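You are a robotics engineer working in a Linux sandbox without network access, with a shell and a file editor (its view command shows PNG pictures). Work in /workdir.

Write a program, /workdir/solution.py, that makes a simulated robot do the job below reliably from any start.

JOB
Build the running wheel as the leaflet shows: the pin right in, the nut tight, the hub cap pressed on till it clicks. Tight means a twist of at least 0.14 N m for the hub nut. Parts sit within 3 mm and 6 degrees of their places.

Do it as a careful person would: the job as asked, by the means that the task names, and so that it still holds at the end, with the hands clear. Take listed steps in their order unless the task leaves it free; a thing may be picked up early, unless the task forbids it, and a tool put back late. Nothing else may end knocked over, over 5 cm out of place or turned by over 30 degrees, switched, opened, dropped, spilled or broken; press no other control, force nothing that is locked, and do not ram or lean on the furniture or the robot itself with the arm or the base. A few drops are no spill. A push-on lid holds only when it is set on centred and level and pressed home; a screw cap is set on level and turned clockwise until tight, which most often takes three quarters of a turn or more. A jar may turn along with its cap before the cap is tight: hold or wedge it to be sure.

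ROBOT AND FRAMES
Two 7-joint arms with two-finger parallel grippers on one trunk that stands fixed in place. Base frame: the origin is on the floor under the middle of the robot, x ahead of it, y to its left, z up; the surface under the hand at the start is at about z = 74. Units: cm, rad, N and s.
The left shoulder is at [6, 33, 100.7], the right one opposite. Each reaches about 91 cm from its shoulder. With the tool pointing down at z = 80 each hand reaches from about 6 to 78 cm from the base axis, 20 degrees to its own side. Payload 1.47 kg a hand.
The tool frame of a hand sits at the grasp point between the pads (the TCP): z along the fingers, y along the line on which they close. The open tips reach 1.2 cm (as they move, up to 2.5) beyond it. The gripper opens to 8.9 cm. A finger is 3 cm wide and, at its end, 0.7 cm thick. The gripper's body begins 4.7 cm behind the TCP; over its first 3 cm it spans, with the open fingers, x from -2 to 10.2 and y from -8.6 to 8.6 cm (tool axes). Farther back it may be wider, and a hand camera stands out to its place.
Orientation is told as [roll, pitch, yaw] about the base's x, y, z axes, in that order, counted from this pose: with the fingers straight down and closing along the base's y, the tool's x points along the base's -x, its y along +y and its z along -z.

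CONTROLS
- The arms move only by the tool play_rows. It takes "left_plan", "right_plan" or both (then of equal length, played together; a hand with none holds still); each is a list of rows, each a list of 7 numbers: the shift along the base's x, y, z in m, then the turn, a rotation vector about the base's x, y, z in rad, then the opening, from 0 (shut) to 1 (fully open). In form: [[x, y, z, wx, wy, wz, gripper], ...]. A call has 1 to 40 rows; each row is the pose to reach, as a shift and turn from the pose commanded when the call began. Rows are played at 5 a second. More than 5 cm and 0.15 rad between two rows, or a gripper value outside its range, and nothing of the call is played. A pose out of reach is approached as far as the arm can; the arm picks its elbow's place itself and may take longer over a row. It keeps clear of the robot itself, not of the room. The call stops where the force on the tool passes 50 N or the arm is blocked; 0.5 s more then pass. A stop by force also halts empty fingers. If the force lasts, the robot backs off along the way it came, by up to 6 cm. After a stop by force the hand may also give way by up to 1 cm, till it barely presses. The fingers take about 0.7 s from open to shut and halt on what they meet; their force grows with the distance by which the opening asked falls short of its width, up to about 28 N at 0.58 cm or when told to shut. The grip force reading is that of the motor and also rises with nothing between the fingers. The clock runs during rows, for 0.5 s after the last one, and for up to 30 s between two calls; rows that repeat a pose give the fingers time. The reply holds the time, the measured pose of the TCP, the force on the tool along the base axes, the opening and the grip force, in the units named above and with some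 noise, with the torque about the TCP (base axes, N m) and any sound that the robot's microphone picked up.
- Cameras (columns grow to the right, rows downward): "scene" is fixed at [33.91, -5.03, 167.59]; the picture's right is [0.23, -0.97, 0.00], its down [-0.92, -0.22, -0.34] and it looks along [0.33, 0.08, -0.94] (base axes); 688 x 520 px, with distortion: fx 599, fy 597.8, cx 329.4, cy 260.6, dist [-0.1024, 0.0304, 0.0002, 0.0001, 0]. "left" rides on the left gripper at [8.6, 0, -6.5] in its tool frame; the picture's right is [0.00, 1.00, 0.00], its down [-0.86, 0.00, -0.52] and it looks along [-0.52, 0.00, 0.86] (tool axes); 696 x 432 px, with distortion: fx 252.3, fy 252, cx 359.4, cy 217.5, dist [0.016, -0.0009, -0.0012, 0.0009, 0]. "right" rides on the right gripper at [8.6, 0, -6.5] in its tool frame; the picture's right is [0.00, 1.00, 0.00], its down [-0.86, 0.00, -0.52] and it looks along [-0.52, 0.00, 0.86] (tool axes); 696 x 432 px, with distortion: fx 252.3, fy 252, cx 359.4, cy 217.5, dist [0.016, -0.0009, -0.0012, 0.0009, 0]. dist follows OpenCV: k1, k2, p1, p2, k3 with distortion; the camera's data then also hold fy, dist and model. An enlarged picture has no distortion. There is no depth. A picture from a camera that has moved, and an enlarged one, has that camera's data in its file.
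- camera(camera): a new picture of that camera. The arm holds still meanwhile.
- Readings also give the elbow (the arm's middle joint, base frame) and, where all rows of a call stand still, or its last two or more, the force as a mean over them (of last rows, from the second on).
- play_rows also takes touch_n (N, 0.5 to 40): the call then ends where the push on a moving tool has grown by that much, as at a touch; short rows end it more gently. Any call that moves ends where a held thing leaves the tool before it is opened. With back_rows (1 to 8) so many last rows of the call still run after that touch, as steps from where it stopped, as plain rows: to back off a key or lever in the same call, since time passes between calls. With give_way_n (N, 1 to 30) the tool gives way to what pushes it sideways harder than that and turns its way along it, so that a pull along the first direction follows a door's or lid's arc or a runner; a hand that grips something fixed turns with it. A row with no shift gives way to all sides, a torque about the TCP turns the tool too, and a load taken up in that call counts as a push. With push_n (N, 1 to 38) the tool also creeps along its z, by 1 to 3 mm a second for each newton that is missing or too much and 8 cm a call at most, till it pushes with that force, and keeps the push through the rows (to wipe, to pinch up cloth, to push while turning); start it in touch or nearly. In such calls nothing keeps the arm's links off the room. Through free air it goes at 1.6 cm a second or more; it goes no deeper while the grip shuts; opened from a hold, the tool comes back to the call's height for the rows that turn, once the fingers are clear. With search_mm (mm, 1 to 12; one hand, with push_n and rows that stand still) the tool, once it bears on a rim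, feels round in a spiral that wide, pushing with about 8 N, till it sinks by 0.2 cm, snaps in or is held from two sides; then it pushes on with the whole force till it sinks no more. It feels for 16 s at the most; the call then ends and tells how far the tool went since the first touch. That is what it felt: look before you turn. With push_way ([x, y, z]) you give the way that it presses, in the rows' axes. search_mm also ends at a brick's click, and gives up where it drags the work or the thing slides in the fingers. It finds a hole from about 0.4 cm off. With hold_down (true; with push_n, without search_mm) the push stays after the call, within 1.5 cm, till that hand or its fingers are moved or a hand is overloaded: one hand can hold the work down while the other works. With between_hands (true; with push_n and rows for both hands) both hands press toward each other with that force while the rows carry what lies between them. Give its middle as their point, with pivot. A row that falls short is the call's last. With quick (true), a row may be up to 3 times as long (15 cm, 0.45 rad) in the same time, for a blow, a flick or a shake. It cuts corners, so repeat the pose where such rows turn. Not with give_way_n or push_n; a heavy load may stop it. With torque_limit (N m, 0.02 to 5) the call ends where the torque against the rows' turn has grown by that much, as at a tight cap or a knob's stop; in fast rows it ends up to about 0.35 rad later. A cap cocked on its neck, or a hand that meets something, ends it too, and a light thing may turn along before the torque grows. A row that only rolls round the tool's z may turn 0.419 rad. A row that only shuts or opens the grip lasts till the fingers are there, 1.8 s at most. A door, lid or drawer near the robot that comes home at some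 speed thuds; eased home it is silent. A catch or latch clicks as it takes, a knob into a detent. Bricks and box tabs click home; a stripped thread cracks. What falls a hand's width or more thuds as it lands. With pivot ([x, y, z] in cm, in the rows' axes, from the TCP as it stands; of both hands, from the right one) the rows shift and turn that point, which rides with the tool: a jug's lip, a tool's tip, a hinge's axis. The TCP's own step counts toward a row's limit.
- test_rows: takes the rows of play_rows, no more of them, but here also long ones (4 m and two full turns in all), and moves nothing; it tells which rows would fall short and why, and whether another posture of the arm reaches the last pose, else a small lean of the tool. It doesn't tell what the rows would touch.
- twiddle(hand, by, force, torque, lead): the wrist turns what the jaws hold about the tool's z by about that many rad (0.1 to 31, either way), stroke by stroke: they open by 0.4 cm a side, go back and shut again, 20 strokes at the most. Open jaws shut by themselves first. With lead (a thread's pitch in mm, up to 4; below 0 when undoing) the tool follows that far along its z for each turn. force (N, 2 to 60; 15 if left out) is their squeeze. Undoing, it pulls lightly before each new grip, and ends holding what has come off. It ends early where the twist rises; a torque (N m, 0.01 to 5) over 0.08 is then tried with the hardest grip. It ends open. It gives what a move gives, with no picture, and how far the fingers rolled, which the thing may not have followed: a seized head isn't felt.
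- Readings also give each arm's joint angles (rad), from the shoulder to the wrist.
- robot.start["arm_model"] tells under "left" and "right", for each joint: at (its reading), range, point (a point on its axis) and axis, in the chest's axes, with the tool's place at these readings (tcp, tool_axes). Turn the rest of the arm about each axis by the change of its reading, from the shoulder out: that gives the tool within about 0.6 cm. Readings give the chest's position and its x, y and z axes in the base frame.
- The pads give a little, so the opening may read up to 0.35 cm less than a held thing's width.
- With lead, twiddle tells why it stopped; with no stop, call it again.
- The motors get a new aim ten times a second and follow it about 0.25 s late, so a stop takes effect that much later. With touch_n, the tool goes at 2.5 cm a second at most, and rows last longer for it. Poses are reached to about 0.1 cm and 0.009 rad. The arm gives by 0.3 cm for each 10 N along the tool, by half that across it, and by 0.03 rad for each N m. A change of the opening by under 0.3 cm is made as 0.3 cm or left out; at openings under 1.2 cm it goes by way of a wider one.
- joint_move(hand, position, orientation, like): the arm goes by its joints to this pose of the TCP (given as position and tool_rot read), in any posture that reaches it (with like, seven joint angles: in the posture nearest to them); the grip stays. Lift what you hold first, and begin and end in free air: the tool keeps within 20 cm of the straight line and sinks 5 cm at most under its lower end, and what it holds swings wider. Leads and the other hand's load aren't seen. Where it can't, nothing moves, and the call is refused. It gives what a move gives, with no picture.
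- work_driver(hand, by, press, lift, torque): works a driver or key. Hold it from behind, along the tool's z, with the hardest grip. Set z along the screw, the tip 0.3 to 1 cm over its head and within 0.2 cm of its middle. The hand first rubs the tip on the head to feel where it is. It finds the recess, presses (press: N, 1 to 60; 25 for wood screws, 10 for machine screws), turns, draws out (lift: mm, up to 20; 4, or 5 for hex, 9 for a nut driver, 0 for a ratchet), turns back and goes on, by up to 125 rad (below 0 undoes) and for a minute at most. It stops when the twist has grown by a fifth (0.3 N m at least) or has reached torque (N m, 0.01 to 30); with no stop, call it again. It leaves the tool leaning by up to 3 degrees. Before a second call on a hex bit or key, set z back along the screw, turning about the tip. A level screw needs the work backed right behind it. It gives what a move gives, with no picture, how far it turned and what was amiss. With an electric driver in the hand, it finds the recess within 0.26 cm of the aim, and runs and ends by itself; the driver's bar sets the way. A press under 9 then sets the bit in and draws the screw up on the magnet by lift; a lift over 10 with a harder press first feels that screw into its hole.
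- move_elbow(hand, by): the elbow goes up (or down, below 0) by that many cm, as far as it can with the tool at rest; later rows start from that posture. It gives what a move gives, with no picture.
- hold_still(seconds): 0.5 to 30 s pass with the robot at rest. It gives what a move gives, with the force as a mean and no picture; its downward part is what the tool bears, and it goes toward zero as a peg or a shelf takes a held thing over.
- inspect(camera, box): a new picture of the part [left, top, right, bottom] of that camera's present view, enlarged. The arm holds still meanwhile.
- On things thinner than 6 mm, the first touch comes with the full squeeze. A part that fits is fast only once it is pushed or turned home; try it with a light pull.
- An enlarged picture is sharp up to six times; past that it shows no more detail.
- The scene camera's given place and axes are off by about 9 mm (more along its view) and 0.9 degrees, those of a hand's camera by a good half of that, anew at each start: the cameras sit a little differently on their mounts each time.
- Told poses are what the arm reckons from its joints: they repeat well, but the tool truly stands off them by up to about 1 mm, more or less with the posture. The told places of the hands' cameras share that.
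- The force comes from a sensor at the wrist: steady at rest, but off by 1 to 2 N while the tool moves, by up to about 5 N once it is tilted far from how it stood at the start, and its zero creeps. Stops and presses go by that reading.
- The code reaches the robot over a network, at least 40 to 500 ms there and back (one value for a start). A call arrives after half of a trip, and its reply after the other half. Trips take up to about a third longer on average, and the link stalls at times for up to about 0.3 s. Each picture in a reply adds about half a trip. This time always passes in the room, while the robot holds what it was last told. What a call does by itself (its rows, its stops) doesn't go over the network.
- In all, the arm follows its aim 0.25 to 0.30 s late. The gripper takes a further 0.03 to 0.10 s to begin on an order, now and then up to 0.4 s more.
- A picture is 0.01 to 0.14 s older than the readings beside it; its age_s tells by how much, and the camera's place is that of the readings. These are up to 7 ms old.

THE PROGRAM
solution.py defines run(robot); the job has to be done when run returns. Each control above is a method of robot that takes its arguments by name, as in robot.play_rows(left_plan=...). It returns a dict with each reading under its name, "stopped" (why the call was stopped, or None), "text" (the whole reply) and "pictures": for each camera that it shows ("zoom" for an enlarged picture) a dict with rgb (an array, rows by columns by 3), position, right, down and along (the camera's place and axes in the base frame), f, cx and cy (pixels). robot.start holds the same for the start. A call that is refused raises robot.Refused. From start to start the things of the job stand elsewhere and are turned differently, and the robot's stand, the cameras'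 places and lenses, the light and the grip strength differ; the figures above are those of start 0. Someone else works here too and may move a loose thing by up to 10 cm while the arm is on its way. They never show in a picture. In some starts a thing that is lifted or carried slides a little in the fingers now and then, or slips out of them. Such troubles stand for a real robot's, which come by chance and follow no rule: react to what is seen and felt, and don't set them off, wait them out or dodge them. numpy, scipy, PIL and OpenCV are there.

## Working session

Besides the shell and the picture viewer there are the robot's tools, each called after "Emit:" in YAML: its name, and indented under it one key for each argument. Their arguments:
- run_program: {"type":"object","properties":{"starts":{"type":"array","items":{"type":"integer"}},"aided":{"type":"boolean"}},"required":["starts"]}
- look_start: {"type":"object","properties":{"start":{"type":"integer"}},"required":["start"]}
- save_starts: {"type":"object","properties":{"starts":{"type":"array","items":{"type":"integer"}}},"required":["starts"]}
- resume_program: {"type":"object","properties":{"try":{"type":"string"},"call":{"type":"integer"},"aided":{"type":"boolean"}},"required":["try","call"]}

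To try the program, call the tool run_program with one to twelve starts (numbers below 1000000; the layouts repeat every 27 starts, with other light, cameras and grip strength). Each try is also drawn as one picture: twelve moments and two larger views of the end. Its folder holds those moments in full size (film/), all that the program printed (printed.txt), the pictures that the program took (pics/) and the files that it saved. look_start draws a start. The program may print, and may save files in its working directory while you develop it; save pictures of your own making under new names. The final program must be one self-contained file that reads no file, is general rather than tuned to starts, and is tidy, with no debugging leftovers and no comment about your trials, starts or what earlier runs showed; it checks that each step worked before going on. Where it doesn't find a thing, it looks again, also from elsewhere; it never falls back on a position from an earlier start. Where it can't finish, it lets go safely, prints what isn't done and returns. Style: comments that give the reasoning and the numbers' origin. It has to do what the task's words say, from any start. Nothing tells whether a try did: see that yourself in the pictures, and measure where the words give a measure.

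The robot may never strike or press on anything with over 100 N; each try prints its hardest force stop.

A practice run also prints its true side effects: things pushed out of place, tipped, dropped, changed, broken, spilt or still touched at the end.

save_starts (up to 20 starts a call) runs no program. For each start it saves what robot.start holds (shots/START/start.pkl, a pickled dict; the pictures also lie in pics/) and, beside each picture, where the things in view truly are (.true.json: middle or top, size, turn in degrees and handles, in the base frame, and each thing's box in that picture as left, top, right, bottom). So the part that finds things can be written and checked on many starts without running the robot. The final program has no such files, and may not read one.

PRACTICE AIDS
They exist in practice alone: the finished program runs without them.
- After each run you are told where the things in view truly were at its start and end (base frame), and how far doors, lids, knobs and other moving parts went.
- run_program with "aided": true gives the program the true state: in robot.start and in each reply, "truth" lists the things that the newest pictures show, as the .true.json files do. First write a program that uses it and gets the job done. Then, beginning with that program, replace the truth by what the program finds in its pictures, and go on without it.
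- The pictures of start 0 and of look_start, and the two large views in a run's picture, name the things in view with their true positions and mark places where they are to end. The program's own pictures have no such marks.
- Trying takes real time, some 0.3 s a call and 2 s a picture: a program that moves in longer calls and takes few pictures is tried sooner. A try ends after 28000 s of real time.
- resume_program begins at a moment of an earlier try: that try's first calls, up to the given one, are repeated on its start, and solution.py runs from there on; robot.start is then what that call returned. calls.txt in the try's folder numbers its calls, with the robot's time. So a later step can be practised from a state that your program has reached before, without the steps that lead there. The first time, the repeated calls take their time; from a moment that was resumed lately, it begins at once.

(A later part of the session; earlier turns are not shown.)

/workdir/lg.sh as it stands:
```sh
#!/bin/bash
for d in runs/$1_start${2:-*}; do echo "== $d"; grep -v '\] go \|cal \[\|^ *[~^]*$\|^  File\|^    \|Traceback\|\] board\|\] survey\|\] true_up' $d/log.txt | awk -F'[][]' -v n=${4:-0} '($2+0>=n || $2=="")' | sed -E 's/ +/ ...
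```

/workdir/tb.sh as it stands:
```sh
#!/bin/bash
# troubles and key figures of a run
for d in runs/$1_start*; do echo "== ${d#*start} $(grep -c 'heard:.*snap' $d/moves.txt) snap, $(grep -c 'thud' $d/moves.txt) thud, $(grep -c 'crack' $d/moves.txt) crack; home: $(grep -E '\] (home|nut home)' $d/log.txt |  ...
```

Emit:
run_program:
  starts: [2701,2702,2709,2710,2712,2713,2717,2719,2720,2721,2723,2724]
  aided: true

```text
start 2701: the program ran to its end; ended at 1216 s after 710 calls; force stops 0; side effects: none; picture: runs/038_start2701/film.png
truly, at the start (base frame, cm): wheel upright middle [63.7, -4.2, 79.8], turned -90.0 degrees; locking pin middle [51.8, -6.3, 76.1], turned -90.0 degrees; nylon washer middle [70.5, -12.2, 75.9], turned -90.0 degrees; nylon washer middle [70.5, -18.7, 75.9], turned -90.0 degrees; axle spacer middle [74.5, 4.0, 75.5], turned 124.0 degrees; ball bearing middle [64.5, -12.2, 76.0], turned -90.0 degrees; ball bearing middle [64.5, -18.7, 76.0], turned -90.0 degrees; wheel drum middle [58.7, 31.8, 78.0], turned -98.0 degrees; hub nut middle [62.1, -24.2, 75.6], turned 116.0 degrees; hub cap middle [37.2, -15.9, 74.8], turned 125.0 degrees; running wheel work board middle [63.0, 9.3, 75.1], turned -90.0 degrees; wheel foot middle [64.0, 9.3, 77.1], turned -90.0 degrees
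truly, at the end (base frame, cm): wheel upright middle [65.3, 9.5, 83.1], turned -92.0 degrees; locking pin middle [68.5, 8.3, 77.7], turned -91.0 degrees; axle spacer middle [66.7, 9.5, 88.5], turned 89.0 degrees; ball bearing middle [65.8, 9.5, 88.4], turned -93.0 degrees; wheel drum middle [62.8, 9.6, 88.3], turned -90.0 degrees; hub nut middle [62.9, 9.6, 88.4], turned 90.0 degrees; hub cap middle [61.4, 9.6, 88.4], turned 88.0 degrees; blue t-shirt middle [73.2, -38.7, 77.5], its own corners (two of the hem, then the upper outer ends) [[65.5, -39.4, 74.5], [72.7, -38.5, 74.5], [78.3, -48.8, 74.5], [67.8, -31.2, 74.5]], the middle of its top edge [81.8, -41.1, 74.9], 20% lying open

start 2702: the program ran to its end; ended at 620 s after 316 calls; force stops 0; side effects: none; picture: runs/038_start2702/film.png
truly, at the start (base frame, cm): wheel upright middle [63.7, -4.2, 79.8], turned -90.0 degrees; locking pin middle [52.8, -12.0, 75.7], turned -73.0 degrees; nylon washer middle [70.5, -12.2, 75.9], turned -90.0 degrees; nylon washer middle [70.5, -18.7, 75.9], turned -90.0 degrees; axle spacer middle [74.1, -9.1, 75.5], turned -145.0 degrees; ball bearing middle [64.5, -12.2, 76.0], turned -90.0 degrees; ball bearing middle [64.5, -18.7, 76.0], turned -90.0 degrees; wheel drum middle [65.7, 31.8, 78.0], turned -70.0 degrees; hub nut middle [58.5, -18.7, 75.6], turned -90.0 degrees; hub cap middle [51.7, -26.4, 74.8], turned 175.0 degrees; blue t-shirt middle [73.3, -38.7, 77.5], its own corners (two of the hem, then the upper outer ends) [[65.5, -39.4, 74.5], [72.7, -38.4, 74.5], [78.3, -48.8, 74.5], [67.9, -31.1, 74.5]], the middle of its top edge [81.8, -41.1, 74.9], 20% lying open; laundry basket middle [73.0, -40.0, 78.0], turned -90.0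 degrees; running wheel work board middle [63.0, 9.3, 75.1], turned -90.0 degrees; wheel foot middle [64.0, 9.3, 77.1], turned -90.0 degrees
truly, at the end (base frame, cm): wheel upright middle [71.5, -6.6, 76.7], turned 71.0 degrees; locking pin middle [52.8, -12.0, 75.7], turned -73.0 degrees; nylon washer middle [70.6, -11.6, 75.9], turned -83.0 degrees; nylon washer middle [70.5, -18.7, 75.9], turned -90.0 degrees; axle spacer middle [75.0, -7.3, 75.5], turned -135.0 degrees; ball bearing middle [64.5, -12.3, 76.0], turned -94.0 degrees; ball bearing middle [64.5, -18.7, 76.0], turned -90.0 degrees; wheel drum middle [65.7, 31.8, 78.0], turned -70.0 degrees; hub nut middle [58.5, -18.7, 75.6], turned -90.0 degrees; hub cap middle [51.7, -26.4, 74.8], turned 175.0 degrees; blue t-shirt middle [73.3, -38.7, 77.5], its own corners (two of the hem, then the upper outer ends) [[65.5, -39.4, 74.5], [72.7, -38.4, 74.5], [78.3, -48.8, 74.5], [67.9, -31.1, 74.5]], the middle of its top edge [81.8, -41.1, 74.9], 20% lying open
Stopped: neither hand can get at the upright. Not done: the upright in the foot; the pin right in; the washer on the axle; the spacer on the axle; the bearing on the axle; the drum on the axle; the bearing on the axle; the washer on the axle; the nut tight; the hub cap clicked on.

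start 2709: the program ran to its end; ended at 407 s after 201 calls; force stops 0; side effects: none; picture: runs/038_start2709/film.png
truly, at the start (base frame, cm): wheel upright middle [68.7, -4.2, 79.8], turned -90.0 degrees; locking pin middle [55.2, -8.1, 75.5], turned -111.0 degrees; nylon washer middle [75.5, -12.2, 75.9], turned -90.0 degrees; nylon washer middle [75.5, -18.7, 75.9], turned -90.0 degrees; axle spacer middle [80.0, -13.6, 75.5], turned 28.0 degrees; ball bearing middle [69.5, -12.2, 76.0], turned -90.0 degrees; ball bearing middle [69.5, -18.7, 76.0], turned -90.0 degrees; wheel drum middle [69.0, 30.8, 78.0], turned -90.0 degrees; hub nut middle [61.3, -24.4, 75.6], turned 102.0 degrees; hub cap middle [45.0, -17.1, 74.8], turned 129.0 degrees; running wheel work board middle [68.0, 9.3, 75.1], turned -90.0 degrees; wheel foot middle [69.0, 9.3, 77.1], turned -90.0 degrees; blue t-shirt middle [78.2, -38.7, 77.5], its own corners (two of the hem, then the upper outer ends) [[70.5, -39.4, 74.5], [77.7, -38.5, 74.5], [83.3, -48.8, 74.5], [72.8, -31.2, 74.5]], the middle of its top edge [86.8, -41.1, 74.9], 20% lying open; laundry basket middle [78.0, -40.0, 78.0], turned -90.0 degrees
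truly, at the end (base frame, cm): wheel upright middle [80.0, 9.5, 80.9], turned -88.0 degrees; locking pin middle [55.2, -8.1, 75.5], turned -111.0 degrees; nylon washer middle [75.5, -12.2, 75.9], turned -90.0 degrees; nylon washer middle [75.5, -18.7, 75.9], turned -90.0 degrees; axle spacer middle [80.0, -13.6, 75.5], turned 28.0 degrees; ball bearing middle [69.5, -12.2, 76.0], turned -90.0 degrees; ball bearing middle [69.5, -18.7, 76.0], turned -90.0 degrees; wheel drum middle [69.0, 30.8, 78.0], turned -90.0 degrees; hub nut middle [61.3, -24.4, 75.6], turned 102.0 degrees; hub cap middle [45.0, -17.1, 74.8], turned 129.0 degrees
Stopped: neither hand can get at the upright. Not done: the upright in the foot; the pin right in; the washer on the axle; the spacer on the axle; the bearing on the axle; the drum on the axle; the bearing on the axle; the washer on the axle; the nut tight; the hub cap clicked on.

start 2710: the program ran to its end; ended at 1330 s after 786 calls; force stops 0; side effects: none; picture: runs/038_start2710/film.png
truly, at the start (base frame, cm): wheel upright middle [63.7, -4.2, 79.8], turned -90.0 degrees; locking pin middle [47.8, -9.6, 75.1], turned 112.0 degrees; nylon washer middle [70.5, -12.2, 75.9], turned -90.0 degrees; nylon washer middle [70.5, -18.7, 75.9], turned -90.0 degrees; axle spacer middle [77.4, 10.7, 75.5], turned 93.0 degrees; ball bearing middle [64.5, -12.2, 76.0], turned -90.0 degrees; ball bearing middle [64.5, -18.7, 76.0], turned -90.0 degrees; wheel drum middle [60.9, 31.1, 78.0], turned 26.0 degrees; hub nut middle [58.5, -18.7, 75.6], turned -90.0 degrees; hub cap middle [40.9, -17.4, 74.8], turned 136.0 degrees; blue t-shirt middle [73.2, -38.7, 77.5], its own corners (two of the hem, then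 the upper outer ends) [[65.5, -39.4, 74.5], [72.7, -38.5, 74.5], [78.3, -48.8, 74.5], [67.8, -31.2, 74.5]], the middle of its top edge [81.8, -41.1, 74.9], 20% lying open; wheel foot middle [64.0, 9.3, 77.1], turned -90.0 degrees; running wheel work board middle [63.0, 9.3, 75.1], turned -90.0 degrees; laundry basket middle [73.0, -40.0, 78.0], turned -90.0 degrees
truly, at the end (base frame, cm): wheel upright middle [65.7, 9.6, 83.1], turned -91.0 degrees; locking pin middle [68.9, 8.4, 77.7], turned -91.0 degrees; nylon washer middle [64.2, 9.6, 88.4], turned -90.0 degrees; axle spacer middle [67.1, 9.5, 88.5], turned 89.0 degrees; ball bearing middle [64.8, 9.6, 88.4], turned -92.0 degrees; ball bearing middle [66.1, 9.6, 88.4], turned -91.0 degrees; wheel drum middle [63.2, 9.6, 88.3], turned -111.0 degrees; hub nut middle [63.3, 9.6, 88.4], turned -91.0 degrees; hub cap middle [61.8, 9.6, 88.4], turned 88.0 degrees; blue t-shirt middle [73.2, -38.7, 77.5], its own corners (two of the hem, then the upper outer ends) [[65.5, -39.4, 74.5], [72.7, -38.5, 74.5], [78.3, -48.8, 74.5], [67.8, -31.2, 74.5]], the middle of its top edge [81.8, -41.1, 74.9], 20% lying open

start 2712: the program ran to its end; ended at 1379 s after 890 calls; force stops 0; side effects: none; picture: runs/038_start2712/film.png
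truly, at the start (base frame, cm): wheel upright middle [63.7, 0.8, 79.8], turned -90.0 degrees; locking pin middle [48.4, -5.1, 75.2], turned 121.0 degrees; nylon washer middle [70.5, -7.2, 75.9], turned -90.0 degrees; nylon washer middle [70.5, -13.7, 75.9], turned -90.0 degrees; axle spacer middle [74.1, 15.9, 75.5], turned 154.0 degrees; ball bearing middle [64.5, -7.2, 76.0], turned -90.0 degrees; ball bearing middle [64.5, -13.7, 76.0], turned -90.0 degrees; wheel drum middle [64.0, 35.8, 78.0], turned -90.0 degrees; hub nut middle [58.5, -13.7, 75.6], turned -90.0 degrees; hub cap middle [38.2, -12.2, 74.8], turned -119.0 degrees; running wheel work board middle [63.0, 14.3, 75.1], turned -90.0 degrees; wheel foot middle [64.0, 14.3, 77.1], turned -90.0 degrees; blue t-shirt middle [73.3, -33.7, 77.5], its own corners (two of the hem, then the upper outer ends) [[65.5, -34.4, 74.5], [72.7, -33.4, 74.5], [78.3, -43.8, 74.5], [67.9, -26.1, 74.5]], the middle of its top edge [81.8, -36.1, 74.9], 20% lying open; laundry basket middle [73.0, -35.0, 78.0], turned -90.0 degrees
truly, at the end (base frame, cm): wheel upright middle [65.3, 14.5, 83.2], turned -91.0 degrees; locking pin middle [68.5, 13.4, 77.7], turned -90.0 degrees; nylon washer middle [70.5, -7.2, 75.9], turned -90.0 degrees; nylon washer middle [67.6, 14.6, 88.5], turned -91.0 degrees; axle spacer middle [66.8, 14.5, 88.5], turned 89.0 degrees; ball bearing middle [64.5, -7.2, 76.0], turned -90.0 degrees; ball bearing middle [65.8, 14.5, 88.5], turned -91.0 degrees; wheel drum middle [53.5, 13.8, 84.7], turned -81.0 degrees; hub nut middle [58.5, -13.7, 75.6], turned -90.0 degrees; hub cap middle [38.2, -12.2, 74.8], turned -119.0 degrees; blue t-shirt middle [73.3, -33.7, 77.5], its own corners (two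 of the hem, then the upper outer ends) [[65.5, -34.4, 74.5], [72.7, -33.4, 74.5], [78.3, -43.8, 74.5], [67.9, -26.1, 74.5]], the middle of its top edge [81.8, -36.1, 74.9], 20% lying open; laundry basket middle [73.0, -35.0, 78.0], turned -90.0 degrees
Stopped: the drum was not found. Not done: the drum on the axle; the bearing on the axle; the washer on the axle; the nut tight; the hub cap clicked on.

start 2713: the program ran to its end; ended at 691 s after 436 calls; force stops 0; side effects: none; picture: runs/038_start2713/film.png
truly, at the start (base frame, cm): wheel upright middle [63.7, -4.2, 79.8], turned -90.0 degrees; locking pin middle [49.1, -2.9, 75.4], turned -51.0 degrees; nylon washer middle [70.5, -12.2, 75.9], turned -90.0 degrees; nylon washer middle [70.5, -18.7, 75.9], turned -90.0 degrees; axle spacer middle [76.6, 4.3, 75.5], turned 45.0 degrees; ball bearing middle [64.5, -12.2, 76.0], turned -90.0 degrees; ball bearing middle [64.5, -18.7, 76.0], turned -90.0 degrees; wheel drum middle [64.0, 30.8, 78.0], turned -90.0 degrees; hub nut middle [64.2, -23.4, 75.6], turned -58.0 degrees; hub cap middle [53.3, -24.1, 75.7], turned 47.0 degrees; blue t-shirt middle [73.3, -38.7, 77.5], its own corners (two of the hem, then the upper outer ends) [[65.5, -39.4, 74.5], [72.7, -38.4, 74.5], [78.3, -48.8, 74.5], [67.9, -31.1, 74.5]], the middle of its top edge [81.8, -41.1, 74.9], 20% lying open; laundry basket middle [73.0, -40.0, 78.0], turned -90.0 degrees; wheel foot middle [64.0, 9.3, 77.1], turned -90.0 degrees; running wheel work board middle [63.0, 9.3, 75.1], turned -90.0 degrees
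truly, at the end (base frame, cm): wheel upright middle [64.8, 9.1, 83.2], turned -90.0 degrees; locking pin middle [68.0, 7.9, 77.7], turned -90.0 degrees; nylon washer middle [55.9, -16.3, 76.1], turned 42.0 degrees; nylon washer middle [70.4, -18.7, 75.9], turned -90.0 degrees; axle spacer middle [76.5, 4.2, 75.5], turned 45.0 degrees; ball bearing middle [66.0, -14.4, 75.2], turned -171.0 degrees; ball bearing middle [64.3, -18.7, 76.0], turned -90.0 degrees; wheel drum middle [64.0, 30.8, 78.0], turned -90.0 degrees; hub nut middle [64.0, -23.4, 75.6], turned -58.0 degrees; hub cap middle [53.1, -24.1, 75.7], turned 47.0 degrees; blue t-shirt middle [73.3, -38.7, 77.5], its own corners (two of the hem, then the upper outer ends) [[65.5, -39.4, 74.5], [72.7, -38.4, 74.5], [78.3, -48.8, 74.5], [67.9, -31.1, 74.5]], the middle of its top edge [81.8, -41.1, 74.9], 20% lying open
Stopped: the fingers did not close on the washer. Not done: the washer on the axle; the spacer on the axle; the bearing on the axle; the drum on the axle; the bearing on the axle; the washer on the axle; the nut tight; the hub cap clicked on.

start 2717: the program ran to its end; ended at 1403 s after 753 calls; force stops 0; side effects: none; picture: runs/038_start2717/film.png
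truly, at the start (base frame, cm): wheel upright middle [63.7, -4.2, 79.8], turned -90.0 degrees; locking pin middle [43.5, -11.4, 74.6], turned 73.0 degrees; nylon washer middle [70.5, -12.2, 75.9], turned -90.0 degrees; nylon washer middle [70.5, -18.7, 75.9], turned -90.0 degrees; axle spacer middle [58.5, -12.2, 75.5], turned -90.0 degrees; ball bearing middle [64.5, -12.2, 76.0], turned -90.0 degrees; ball bearing middle [64.5, -18.7, 76.0], turned -90.0 degrees; wheel drum middle [64.0, 30.8, 78.0], turned -90.0 degrees; hub nut middle [56.1, -24.6, 75.6], turned -45.0 degrees; hub cap middle [43.6, -22.5, 74.8], turned 25.0 degrees; blue t-shirt middle [73.3, -38.7, 77.5], its own corners (two of the hem, then the upper outer ends) [[65.5, -39.4, 74.5], [72.7, -38.4, 74.5], [78.3, -48.8, 74.5], [67.9, -31.1, 74.5]], the middle of its top edge [81.8, -41.1, 74.9], 20% lying open; laundry basket middle [73.0, -40.0, 78.0], turned -90.0 degrees; running wheel work board middle [63.0, 9.3, 75.1], turned -90.0 degrees; wheel foot middle [64.0, 9.3, 77.1], turned -90.0 degrees
truly, at the end (base frame, cm): wheel upright middle [65.6, 9.8, 83.2], turned -93.0 degrees; locking pin middle [68.8, 8.5, 77.7], turned -93.0 degrees; nylon washer middle [64.2, 9.9, 88.4], turned -92.0 degrees; nylon washer middle [67.8, 9.7, 88.5], turned -92.0 degrees; axle spacer middle [67.0, 9.7, 88.5], turned 89.0 degrees; ball bearing middle [66.1, 9.8, 88.4], turned -93.0 degrees; ball bearing middle [64.8, 9.8, 88.4], turned -92.0 degrees; wheel drum middle [63.2, 9.9, 88.3], turned -91.0 degrees; hub nut middle [63.3, 9.9, 88.4], turned 87.0 degrees; hub cap middle [61.7, 10.0, 88.4], turned 110.0 degrees; blue t-shirt middle [73.3, -38.7, 77.5], its own corners (two of the hem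, then the upper outer ends) [[65.5, -39.4, 74.5], [72.7, -38.4, 74.5], [78.3, -48.8, 74.5], [67.9, -31.1, 74.5]], the middle of its top edge [81.8, -41.1, 74.9], 20% lying open

start 2719: the program ran to its end; ended at 1928 s after 1240 calls; force stops 8, the hardest at 75 N; side effects: none; picture: runs/038_start2719/film.png
truly, at the start (base frame, cm): wheel upright middle [63.7, -4.2, 79.8], turned -90.0 degrees; locking pin middle [44.9, -11.9, 74.6], turned -72.0 degrees; nylon washer middle [70.5, -12.2, 75.9], turned -90.0 degrees; nylon washer middle [70.5, -18.7, 75.9], turned -90.0 degrees; axle spacer middle [75.5, -10.2, 75.5], turned -23.0 degrees; ball bearing middle [64.5, -12.2, 76.0], turned -90.0 degrees; ball bearing middle [64.5, -18.7, 76.0], turned -90.0 degrees; wheel drum middle [65.1, 29.9, 78.0], turned 104.0 degrees; hub nut middle [55.5, -16.7, 75.6], turned 43.0 degrees; hub cap middle [45.6, -25.6, 74.8], turned 61.0 degrees; running wheel work board middle [63.0, 9.3, 75.1], turned -90.0 degrees; wheel foot middle [64.0, 9.3, 77.1], turned -90.0 degrees; blue t-shirt middle [73.3, -38.7, 77.5], its own corners (two of the hem, then the upper outer ends) [[65.5, -39.4, 74.5], [72.7, -38.4, 74.5], [78.3, -48.8, 74.5], [67.9, -31.1, 74.5]], the middle of its top edge [81.8, -41.1, 74.9], 20% lying open; laundry basket middle [73.0, -40.0, 78.0], turned -90.0 degrees
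truly, at the end (base frame, cm): wheel upright middle [69.6, 9.2, 83.2], turned -107.0 degrees; locking pin middle [72.3, 6.9, 77.8], turned -107.0 degrees; nylon washer middle [58.3, 12.2, 75.1], turned -128.0 degrees; axle spacer middle [71.0, 8.7, 88.5], turned -108.0 degrees; ball bearing middle [70.1, 9.0, 88.4], turned 72.0 degrees; ball bearing middle [68.6, 9.5, 88.4], turned -107.0 degrees; wheel drum middle [67.1, 9.9, 88.2], turned -102.0 degrees; hub nut middle [42.5, -4.7, 74.7], turned 157.0 degrees; hub cap middle [45.6, -25.6, 74.8], turned 61.0 degrees; running wheel work board middle [63.2, 9.3, 75.1], turned -90.0 degrees; wheel foot middle [68.9, 9.4, 77.1], turned -107.0 degrees; leaflet middle [90.2, 18.5, 87.3], turned -87.0 degrees
Stopped: no free way for the right arm to [57. 13. 89.]. Not done: the nut tight; the hub cap clicked on.

start 2720: the program ran to its end; ended at 1602 s after 922 calls; force stops 1, the hardest at 64 N; side effects: runner foot tipped; picture: runs/038_start2720/film.png
truly, at the start (base frame, cm): wheel upright middle [68.7, -9.2, 79.8], turned -90.0 degrees; locking pin middle [52.6, -9.2, 75.2], turned -23.0 degrees; nylon washer middle [75.5, -17.2, 75.9], turned -90.0 degrees; nylon washer middle [75.5, -23.7, 75.9], turned -90.0 degrees; axle spacer middle [63.4, -14.3, 75.5], turned -12.0 degrees; ball bearing middle [69.5, -17.2, 76.0], turned -90.0 degrees; ball bearing middle [69.5, -23.7, 76.0], turned -90.0 degrees; wheel drum middle [65.3, 26.2, 78.0], turned -14.0 degrees; hub nut middle [59.2, -18.9, 75.6], turned 124.0 degrees; hub cap middle [47.0, -25.6, 74.8], turned 143.0 degrees; blue t-shirt middle [78.3, -43.7, 77.5], its own corners (two of the hem, then the upper outer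 ends) [[70.5, -44.4, 74.5], [77.7, -43.4, 74.5], [83.4, -53.8, 74.5], [72.9, -36.1, 74.5]], the middle of its top edge [86.8, -46.1, 74.9], 20% lying open; laundry basket middle [78.0, -45.0, 78.0], turned -90.0 degrees; running wheel work board middle [68.0, 4.3, 75.1], turned -90.0 degrees
truly, at the end (base frame, cm): wheel upright middle [46.8, 6.8, 79.0], turned 6.0 degrees; locking pin middle [48.7, 1.2, 76.7], turned 6.0 degrees; nylon washer middle [46.1, 12.2, 79.6], turned -6.0 degrees; axle spacer middle [46.4, 11.9, 76.7], turned 53.0 degrees; ball bearing middle [46.3, 12.0, 77.7], turned -19.0 degrees; ball bearing middle [46.2, 12.2, 79.1], turned 32.0 degrees; wheel drum middle [46.1, 12.4, 80.6], turned 4.0 degrees; hub nut middle [46.1, 12.4, 80.5], turned -152.0 degrees; hub cap middle [41.9, 19.1, 77.3], turned 173.0 degrees; wheel foot middle [47.3, 0.9, 80.7], turned 6.0 degrees
Stopped: the cap was not found. Not done: the hub cap clicked on.

start 2721: the program ran to its end; ended at 1238 s after 757 calls; force stops 0; side effects: none; picture: runs/038_start2721/film.png
truly, at the start (base frame, cm): wheel upright middle [68.7, 0.8, 79.8], turned -90.0 degrees; locking pin middle [51.0, -2.3, 74.6], turned -89.0 degrees; nylon washer middle [75.5, -7.2, 75.9], turned -90.0 degrees; nylon washer middle [75.5, -13.7, 75.9], turned -90.0 degrees; axle spacer middle [64.7, -4.4, 75.5], turned 46.0 degrees; ball bearing middle [69.5, -7.2, 76.0], turned -90.0 degrees; ball bearing middle [69.5, -13.7, 76.0], turned -90.0 degrees; wheel drum middle [71.5, 35.3, 78.0], turned -111.0 degrees; hub nut middle [61.9, -14.0, 75.6], turned 172.0 degrees; hub cap middle [46.2, -11.8, 74.8], turned 42.0 degrees
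truly, at the end (base frame, cm): wheel upright middle [69.2, 14.7, 83.1], turned -94.0 degrees; locking pin middle [72.3, 13.3, 77.7], turned -94.0 degrees; nylon washer middle [67.7, 14.8, 88.4], turned -94.0 degrees; axle spacer middle [70.6, 14.6, 88.5], turned -114.0 degrees; ball bearing middle [69.6, 14.6, 88.4], turned -92.0 degrees; wheel drum middle [66.7, 14.8, 88.3], turned -90.0 degrees; hub nut middle [66.8, 14.8, 88.4], turned 84.0 degrees; hub cap middle [65.3, 14.9, 88.4], turned 86.0 degrees

start 2723: the program ran to its end; ended at 2281 s after 1023 calls; force stops 0; side effects: none; picture: runs/038_start2723/film.png
truly, at the start (base frame, cm): wheel upright middle [68.7, 0.8, 79.8], turned -90.0 degrees; locking pin middle [53.0, 3.9, 75.1], turned -111.0 degrees; nylon washer middle [75.5, -7.2, 75.9], turned -90.0 degrees; nylon washer middle [75.5, -13.7, 75.9], turned -90.0 degrees; axle spacer middle [68.4, -3.3, 75.5], turned -179.0 degrees; ball bearing middle [69.5, -7.2, 76.0], turned -90.0 degrees; ball bearing middle [69.5, -13.7, 76.0], turned -90.0 degrees; wheel drum middle [69.0, 35.8, 78.0], turned -90.0 degrees; hub nut middle [64.6, -16.1, 75.6], turned 119.0 degrees; hub cap middle [59.1, -21.0, 74.8], turned -108.0 degrees; running wheel work board middle [68.0, 14.3, 75.1], turned -90.0 degrees; wheel foot middle [69.0, 14.3, 77.1], turned -90.0 degrees
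truly, at the end (base frame, cm): wheel upright middle [67.1, 14.1, 83.2], turned -90.0 degrees; locking pin middle [70.3, 13.1, 77.7], turned -90.0 degrees; nylon washer middle [71.1, -6.2, 75.1], turned 145.0 degrees; nylon washer middle [75.4, -13.8, 75.9], turned -90.0 degrees; axle spacer middle [68.3, -3.4, 75.5], turned -179.0 degrees; ball bearing middle [69.1, -8.0, 76.0], turned 160.0 degrees; ball bearing middle [69.4, -13.8, 76.0], turned -90.0 degrees; wheel drum middle [69.0, 35.7, 78.0], turned -90.0 degrees; hub nut middle [64.5, -16.2, 75.6], turned 119.0 degrees; hub cap middle [59.1, -21.0, 74.8], turned -108.0 degrees
Stopped: the washer could not be brought into a pose to grip. Not done: the washer on the axle; the spacer on the axle; the bearing on the axle; the drum on the axle; the bearing on the axle; the washer on the axle; the nut tight; the hub cap clicked on.

start 2724: the program ran to its end; ended at 1214 s after 779 calls; force stops 0; side effects: runner bearing1 on the floor; picture: runs/038_start2724/film.png
truly, at the start (base frame, cm): wheel upright middle [63.7, -4.2, 79.8], turned -90.0 degrees; locking pin middle [44.3, -8.7, 74.6], turned -65.0 degrees; nylon washer middle [70.5, -12.2, 75.9], turned -90.0 degrees; nylon washer middle [70.5, -18.7, 75.9], turned -90.0 degrees; axle spacer middle [60.1, -8.9, 75.5], turned 99.0 degrees; ball bearing middle [64.5, -12.2, 76.0], turned -90.0 degrees; ball bearing middle [64.5, -18.7, 76.0], turned -90.0 degrees; wheel drum middle [65.0, 29.8, 78.0], turned 5.0 degrees; hub nut middle [59.7, -14.0, 75.6], turned 140.0 degrees; hub cap middle [43.4, -26.0, 74.8], turned 103.0 degrees; wheel foot middle [64.0, 9.3, 77.1], turned -90.0 degrees; running wheel work board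 middle [63.0, 9.3, 75.1], turned -90.0 degrees
truly, at the end (base frame, cm): wheel upright middle [65.4, 9.3, 83.2], turned -90.0 degrees; locking pin middle [68.6, 8.1, 77.7], turned -90.0 degrees; nylon washer middle [70.3, -18.7, 75.9], turned -90.0 degrees; axle spacer middle [66.8, 9.3, 88.4], turned 93.0 degrees; ball bearing middle [65.8, 9.3, 88.5], turned -90.0 degrees; ball bearing middle [91.6, -34.0, 0.3], turned 57.0 degrees; wheel drum middle [62.6, 9.3, 88.1], turned -99.0 degrees; hub nut middle [59.6, -14.0, 75.6], turned 140.0 degrees; hub cap middle [43.4, -26.0, 74.8], turned 103.0 degrees; blue t-shirt middle [73.3, -38.7, 77.5], its own corners (two of the hem, then the upper outer ends) [[65.5, -39.4, 74.5], [72.7, -38.4, 74.5], [78.3, -48.8, 74.5], [67.9, -31.1, 74.5]], the middle of its top edge [81.8, -41.1, 74.9], 20% lying open
Stopped: neither hand can get at the bearing. Not done: the bearing on the axle; the washer on the axle; the nut tight; the hub cap clicked on.
```

```bash
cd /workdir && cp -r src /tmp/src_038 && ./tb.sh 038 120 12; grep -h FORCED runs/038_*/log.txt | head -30
```

```text
== 2701 1 snap, 0 thud, 0 crack; home: -0.00 -0.01 1.59 0.01 -0.09 0.81 -0.23 -0.23 N-0.11  pin 0.27  cap 12 18  rem 2
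[81] forced drop
[257] the fingers did not close on the spacer
== 2702 0 snap, 0 thud, 0 crack; home:  pin  cap  rem 0
[59] forced drop
[100] the upright is not where it was
[115] nudge upright [-0.87 -0.5 0. ] 0 90 0.30
[132] nudge upright [-1. 0. 0.] 25 180 -0.30
[155] nudge upright [-0.87 -0.5 0. ] 0 180 0.30
[179] nudge upright [-0.5 -0.87 0. ] 25 90 -0.30
[208] nudge upright [1. 0. 0.] 0 90 -0.30
[223] neither hand can get at the upright
[237] neither hand can get at the upright
[250] neither hand can get at the upright
[263] neither hand can get at the upright
[277] neither hand can get at the upright
== 2709 0 snap, 0 thud, 0 crack; home:  pin  cap  rem 0
[60] forced drop
[92] neither hand can get at the upright
[106] neither hand can get at the upright
[119] neither hand can get at the upright
[132] neither hand can get at the upright
[145] neither hand can get at the upright
[159] neither hand can get at the upright
[173] neither hand can get at the upright
[187] neither hand can get at the upright
[201] neither hand can get at the upright
== 2710 1 snap, 0 thud, 0 crack; home: -0.00 -0.03 1.25 -0.02 -0.08 1.14 -0.25 -0.26 N-0.12  pin 0.20  cap 12 18 24  rem 2
[53] the upright slipped out of the fingers
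[108] nudge pin [-1. 0. 0.] 0 90 0.30
[491] forced drop
== 2712 0 snap, 0 thud, 0 crack; home: 0.01 -0.04 1.77 -0.02  pin 0.20  cap  rem 1
[409] forced drop
[490] the drum was not found
[538] the drum was not found
[586] the drum was not found
[634] the drum was not found
[682] the drum was not found
[730] the drum was not found
[778] the drum was not found
[826] the drum was not found
[874] the drum was not found
== 2713 0 snap, 0 thud, 0 crack; home:  pin 0.18  cap  rem 0
[89] nudge pin [0. 1. 0.] 58 180 0
[104] nudge pin [0.97 0.26 0. ] 25 -90 -0.30
[228] forced drop
[245] the fingers did not close on the washer
[264] the fingers did not close on the washer
[280] the fingers did not close on the washer
[291] neither hand can get at the washer
[339] the fingers did not close on the washer
[350] neither hand can get at the washer
[365] the fingers did not close on the washer
[414] the fingers did not close on the washer
[429] the fingers did not close on the washer
== 2717 1 snap, 0 thud, 0 crack; home: -0.02 -0.02 1.48 0.56 -0.04 -0.10 1.00 -0.24 -0.24 N-0.12  pin 0.23  cap 12 18 24 18 24 28 32 35  rem 2
[208] forced drop
[596] forced drop
== 2719 0 snap, 2 thud, 0 crack; home: -0.01 -0.03 0.72 -0.04 -0.07 0.56 -0.24 -0.22  pin 0.15  cap  rem 3
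[255] forced drop
[424] the right arm was stopped on its way: stopped (right hand): the held thing left the tool; the commanded pose is no
[518] the drum was not found
[578] the drum was not found
[773] forced drop
[859] the nut slipped out of the fingers
[915] the nut did not take the thread
[944] the left hand did not get hold of the upright
[1018] the nut did not take the thread
[1047] the left hand did not get hold of the upright
[1127] the nut did not take the thread
[1156] the left hand did not get hold of the upright
== 2720 0 snap, 0 thud, 0 crack; home: -0.01 -0.00 0.17 0.05 0.76 -0.22 -0.19 N-0.10  pin 0.15  cap  rem 2
[600] forced drop
[633] the right arm was stopped on its way: stopped (left hand): the held thing left the tool; the commanded pose is now
[653] the cap is not where it was
[698] the cap was not found
[734] the cap was not found
[770] the cap was not found
[806] the cap was not found
[842] the cap was not found
[878] the cap was not found
[914] the cap was not found
== 2721 1 snap, 0 thud, 0 crack; home: -0.01 -0.03 1.64 0.90 -0.06 -0.06 1.19 0.32 -0.25 -0.26 N-0.11  pin 0.23  cap 12 18 24 18 24 28  rem 3
[632] forced drop
[668] the cap slipped out of the fingers
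== 2723 0 snap, 0 thud, 0 crack; home:  pin 0.26  cap  rem 0
[81] neither hand can get at the pin
[88] neither hand can get at the pin
[95] neither hand can get at the pin
[102] neither hand can get at the pin
[109] neither hand can get at the pin
[116] neither hand can get at the pin
[230] forced drop
[243] neither hand can get at the washer
[250] nudge washer [-0.87 -0.5 0. ] 25 180 0
[267] nudge washer [-1. 0. 0.] 25 -90 0.30
[282] nudge washer [-1. 0. 0.] 25 -90 0.30
[298] nudge washer [-1. 0. 0.] 25 -90 0.30
== 2724 0 snap, 3 thud, 0 crack; home: -0.01 -0.02 1.55 -0.03 -0.08  pin 0.31 0.22  cap  rem 1
[156] the pin did not go into its hole
[187] the pin did not go into its hole
[340] forced drop
[355] no free way for the right arm to [56. 8. 85.]
[371] neither hand can get at the spacer
[673] forced drop
[690] the fingers did not close on the bearing
[708] the fingers did not close on the bearing
[720] neither hand can get at the bearing
[727] neither hand can get at the bearing
[734] neither hand can get at the bearing
[741] neither hand can get at the bearing
[77] FORCED DROP upright [65.35 -4.09 86.87]
[55] FORCED DROP upright [65.91 -7.71 87.59]
[56] FORCED DROP upright [70.66  9.42 93.31]
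[487] FORCED DROP drum [48.97  1.51 84.75]
[405] FORCED DROP drum [54.73 14.73 88.39]
[224] FORCED DROP washer [60.86 -7.93 85.1 ]
[204] FORCED DROP spacer [ 54.44 -11.28  83.16]
[592] FORCED DROP nut [51.38  9.51 85.29]
[251] FORCED DROP bearing [ 58.03 -12.07  83.26]
[769] FORCED DROP washer [52.01  9.48 85.5 ]
[596] FORCED DROP cap [52.66  4.6  85.3 ]
[628] FORCED DROP cap [48.9  -8.62 83.8 ]
[226] FORCED DROP washer [75.39 -7.29 85.91]
[336] FORCED DROP spacer [51.58  9.1  85.5 ]
[669] FORCED DROP bearing [58.17 -7.58 85.1 ]
```

```bash
cd /workdir && ./lg.sh 038 2720 170 585 | head -60; grep -E '^\[(62[0-9]|63[0-9])\]' runs/038_start2720/moves.txt | cut -c1-420
```

```text
== runs/038_start2720
[592] load cap [-0.03 -0.01 2.2 ] moved [-0.05 -0.01 0.09] turned [ 0.15 -0.24 -0. ] share 1.00 op 1.80 n 1
[592] refused 2.98
[593] refused 2.97
[593] refused 2.84
[594] refused 2.84
[596] FORCED DROP cap [52.66 4.6 85.3 ]
[600] T hub cap [58.4, 2.5, 75.9] -40.00 134
[600] TROUBLE forced drop
[606] refused 0.77
[607] refused 0.61
[610] examine cap [54.2 3.8 74.76] tilt 86.2 yaw 0.1 share 0.54 err [-4.2 1.3 -1.14] (135 yaw -40.0)
[619] examine cap [58.28 2.56 75.62] tilt 147.7 yaw 2.4 share 0.66 err [-0.12 0.06 -0.28] (136 yaw -39.0)
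[619] grip cap z [ 0.57 0.02 -0.82] y [ 0.04 -1. 0. ] depth 0.20 gap 1.40
[623] above cap [58.38 2.56 75.62] tilt 147.7 yaw 2.5 share 0.62 err [-0.02 0.06 -0.28] (136 yaw -39.0)
[632] load cap [-1.06 -0.01 2.29] moved [-0.03 -0.01 0.05] turned [-0.09 -0.36 -0.07] share 0.73 op 1.77 n 15
[633] TROUBLE the right arm was stopped on its way: stopped (left hand): the held thing left the tool; the commanded pose is now the measured one
[649] examine cap [48.74 -8.79 80.38] tilt 152.4 yaw 115.2 share 0.69 err [-0.86 -2.69 -6.02] (105 yaw -169.0)
[649] grip cap z [ 0.29 -0.5 -0.82] y [0.87 0.5 0. ] depth 0.40 gap 1.40
[653] above cap [48.81 -8.42 80.38] tilt 152.4 yaw 115.6 share 0.24 err [ 2.41 -9.32 -1.62] (147 yaw -14.0)
[653] TROUBLE the cap is not where it was
[659] examine cap [49.5 -9.49 81.15] tilt 180.0 yaw 105.6 share 0.13 err [ 7.6 -28.59 3.85] (100 yaw 173.0)
[698] TROUBLE the cap was not found
[734] TROUBLE the cap was not found
[770] TROUBLE the cap was not found
[806] TROUBLE the cap was not found
[842] TROUBLE the cap was not found
[878] TROUBLE the cap was not found
[914] TROUBLE the cap was not found
[620] 1200.6 r p[48.41 -4.05 83.94] z[ 0.63  0.43 -0.64] y[ 0.57 -0.82  0.  ] op 3.20 F[-0.08 -0.67  0.97] T[0.   0.08 0.05] q[ 0.58  0.34  0.02  2.65  0.01 -0.72 -0.01] el[18.2, -24.8, 126.6]  Lp[71.04  4.43 90.85] LF[-0.4 -0.4  5.8]
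[621] 1203.7 r p[53.83  2.35 83.91] z[ 0.57  0.03 -0.82] y[ 0.05 -1.   -0.  ] op 3.20 F[-0.2 -0.4  0.9] T[0.03 0.07 0.02] q[ 0.67  0.39 -0.01  2.06 -1.11  0.38  1.61] el[18.48, -23.01, 125.8]  Lp[71.04  4.44 90.85] LF[-0.1 -0.4  5.9]
[622] 1205.0 r p[53.82  2.36 83.91] z[ 0.57  0.02 -0.82] y[ 0.04 -1.   -0.  ] op 3.20 F[ 0.04 -0.59  0.69] T[0.06 0.08 0.05] q[ 0.68  0.39 -0.01  2.06 -1.1   0.38  1.61] el[18.48, -23.01, 125.8]  Lp[71.04  4.43 90.85] LF[-0.1 -0.4  5.7]
[624] 1206.7 r p[55.94  2.44 80.91] z[ 0.58  0.03 -0.82] y[ 0.05 -1.   -0.  ] op 3.20 F[-0.2 -0.4  1. ] T[0.03 0.08 0.02] q[ 0.68  0.5  -0.05  1.98 -1.18  0.33  1.68] el[20.61, -21.41, 123.88]  Lp[71.04  4.44 90.85] LF[-0.1 -0.5  5.6]
[625] 1208.9 r p[57.8   2.62 78.16] z[ 0.57  0.02 -0.82] y[ 0.05 -1.    0.01] op 3.20 F[ 0.1 -0.7  0.8] T[0.07 0.09 0.05] q[ 0.67  0.6  -0.06  1.9  -1.19  0.31  1.68] el[22.61, -20.22, 121.78]  Lp[71.04  4.43 90.85] LF[-0.3 -0.4  5.7]
[626] 1209.9 r p[57.89  2.49 78.18] z[ 0.58  0.02 -0.82] y[ 0.04 -1.   -0.  ] op 3.20 F[-0.1 -0.5  1. ] T[0.06 0.11 0.02] q[ 0.68  0.6  -0.08  1.9  -1.22  0.3   1.71] el[22.5, -20.11, 121.8]  Lp[71.04  4.44 90.85] LF[-0.2 -0.3  5.6]
[627] 1210.9 r p[57.94  2.61 78.14] z[ 0.57  0.03 -0.82] y[ 0.05 -1.   -0.  ] op 3.20 F[ 0.  -0.4  0.7] T[0.03 0.08 0.02] q[ 0.67  0.61 -0.07  1.9  -1.2   0.3   1.68] el[22.72, -20.3, 121.79]  Lp[71.04  4.44 90.85] LF[-0.3 -0.3  5.9]
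[628] 1212.3 r p[57.95  2.57 78.05] z[ 0.57  0.03 -0.82] y[ 0.05 -1.   -0.  ] op 1.77 F[ 0.12 -0.53  0.83] T[0.06 0.11 0.04] q[ 0.67  0.61 -0.07  1.9  -1.2   0.3   1.69] el[22.68, -20.21, 121.7]  Lp[71.04  4.44 90.85] LF[-0.1 -0.3  5.7]
[629] 1213.8 r p[57.98  2.5  79.62] z[ 0.57  0.03 -0.82] y[ 0.05 -1.   -0.  ] op 1.77 F[ 0.  -0.6  1.1] T[0.06 0.11 0.05] q[ 0.65  0.57 -0.05  1.91 -1.16  0.32  1.64] el[22.18, -20.91, 122.5]  Lp[71.04  4.44 90.85] LF[-0.2 -0.3  6. ]
[630] 1215.4 r p[57.77  2.38 84.98] z[ 0.53  0.02 -0.85] y[ 0.05 -1.    0.01] op 1.77 F[  5.7   2.7 -11.6] T[-0.26  1.35  0.2 ] q[ 0.56  0.45  0.08  1.94 -0.91  0.43  1.35] el[20.59, -23.3, 124.79]  Lp[70.67  4.07 90.92] LF[-5.6 -3.4  7.8]
[631] 1216.6 r p[57.75  2.38 85.03] z[ 0.53  0.02 -0.85] y[ 0.05 -1.    0.01] op 1.77 F[  5.46   2.42 -11.04] T[-0.23  1.28  0.2 ] q[ 0.56  0.45  0.08  1.94 -0.91  0.43  1.35] el[20.59, -23.3, 124.79]  Lp[70.62  4.04 90.96] LF[-5.1 -3.2  6.4]
[633] 1219.3 r p[55.32 -0.68 85.48] z[ 0.62  0.01 -0.78] y[ 0.01 -1.   -0.  ] op 1.77 F[-0.7  0.   0.1] T[-0.01 -0.03 -0.02] q[ 0.59  0.34  0.03  2.1  -1.27  0.38  1.74] el[18.09, -24.8, 126.61]  Lp[70.91  4.33 90.24] LF[-0.5 -1.3 -0.1]stopped (left hand): the held thing left the tool; the commanded pose is now the measured one
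[634] 1222.5 r p[55.35 -0.6  91.36] z[ 0.61  0.01 -0.79] y[ 0.01 -1.   -0.  ] op 1.77 F[ 0.1 -0.5 -4.8] T[-0.01  0.24  0.04] q[ 0.55  0.22  0.09  2.11 -1.02  0.45  1.48] el[15.6, -26.6, 128.19]  Lp[70.95  4.48 88.94] LF[ 0.  -0.3 -0.3]
[635] 1224.9 r p[46.75 -9.52 84.4 ] z[ 0.77  0.   -0.64] y[-0. -1. -0.] op 1.77 F[-0.7 -0.6  0.1] T[0.05 0.05 0.07] q[ 0.61  0.06  0.02  2.53 -1.97  0.51  2.46] el[11.6, -29.01, 129.7]  Lp[70.93  4.47 88.93] LF[-0.1 -0.4 -0.1]
[636] 1226.7 r p[47.31 -9.32 81.81] z[ 0.79  0.02 -0.61] y[ 0.   -1.   -0.02] op 1.77 F[-1.9 -1.   5.7] T[0.06 0.16 0.08] q[ 0.6   0.15  0.05  2.51 -2.12  0.59  2.64] el[13.79, -27.31, 128.81]  Lp[70.93  4.48 88.95] LF[-0.1 -0.1 -0.2]stopped in row 2 (right hand): the force on the tool passed its limit at 64 N (the readings are from after the stop); the commanded pose is now the measured one
[637] 1228.1 r p[47.25 -9.35 81.89] z[ 0.79  0.01 -0.61] y[-0.   -1.   -0.02] op 1.77 F[-0.3 -0.4  3. ] T[0.05 0.07 0.05] q[ 0.6   0.15  0.05  2.51 -2.11  0.58  2.64] el[13.81, -27.4, 128.91]  Lp[70.93  4.48 88.94] LF[-0.2 -0.2 -0.4]stopped in row 3 (right hand): the force on the tool changed by as much as was asked; the commanded pose now lies on the row's line, as far along as the tool got
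[638] 1229.9 r p[47.14 -9.38 81.95] z[ 0.79  0.01 -0.61] y[-0.   -1.   -0.02] op 2.96 F[-0.47 -0.51  3.14] T[0.04 0.08 0.05] q[ 0.6   0.15  0.05  2.51 -2.1   0.59  2.62] el[13.72, -27.41, 128.89]  Lp[70.93  4.48 88.94] LF[ 0.2 -0.2 -0.4]
[639] 1231.5 r p[47.18 -9.5  88.63] z[ 0.79  0.01 -0.62] y[-0.   -1.   -0.01] op 2.96 F[ 0.1 -0.5 -4.3] T[-0.05  0.27  0.06] q[ 0.58 -0.06  0.04  2.54 -1.86  0.49  2.32] el[8.89, -30.9, 130.28]  Lp[70.95  4.47 88.93] LF[-0.2 -0.3 -0.3]
```

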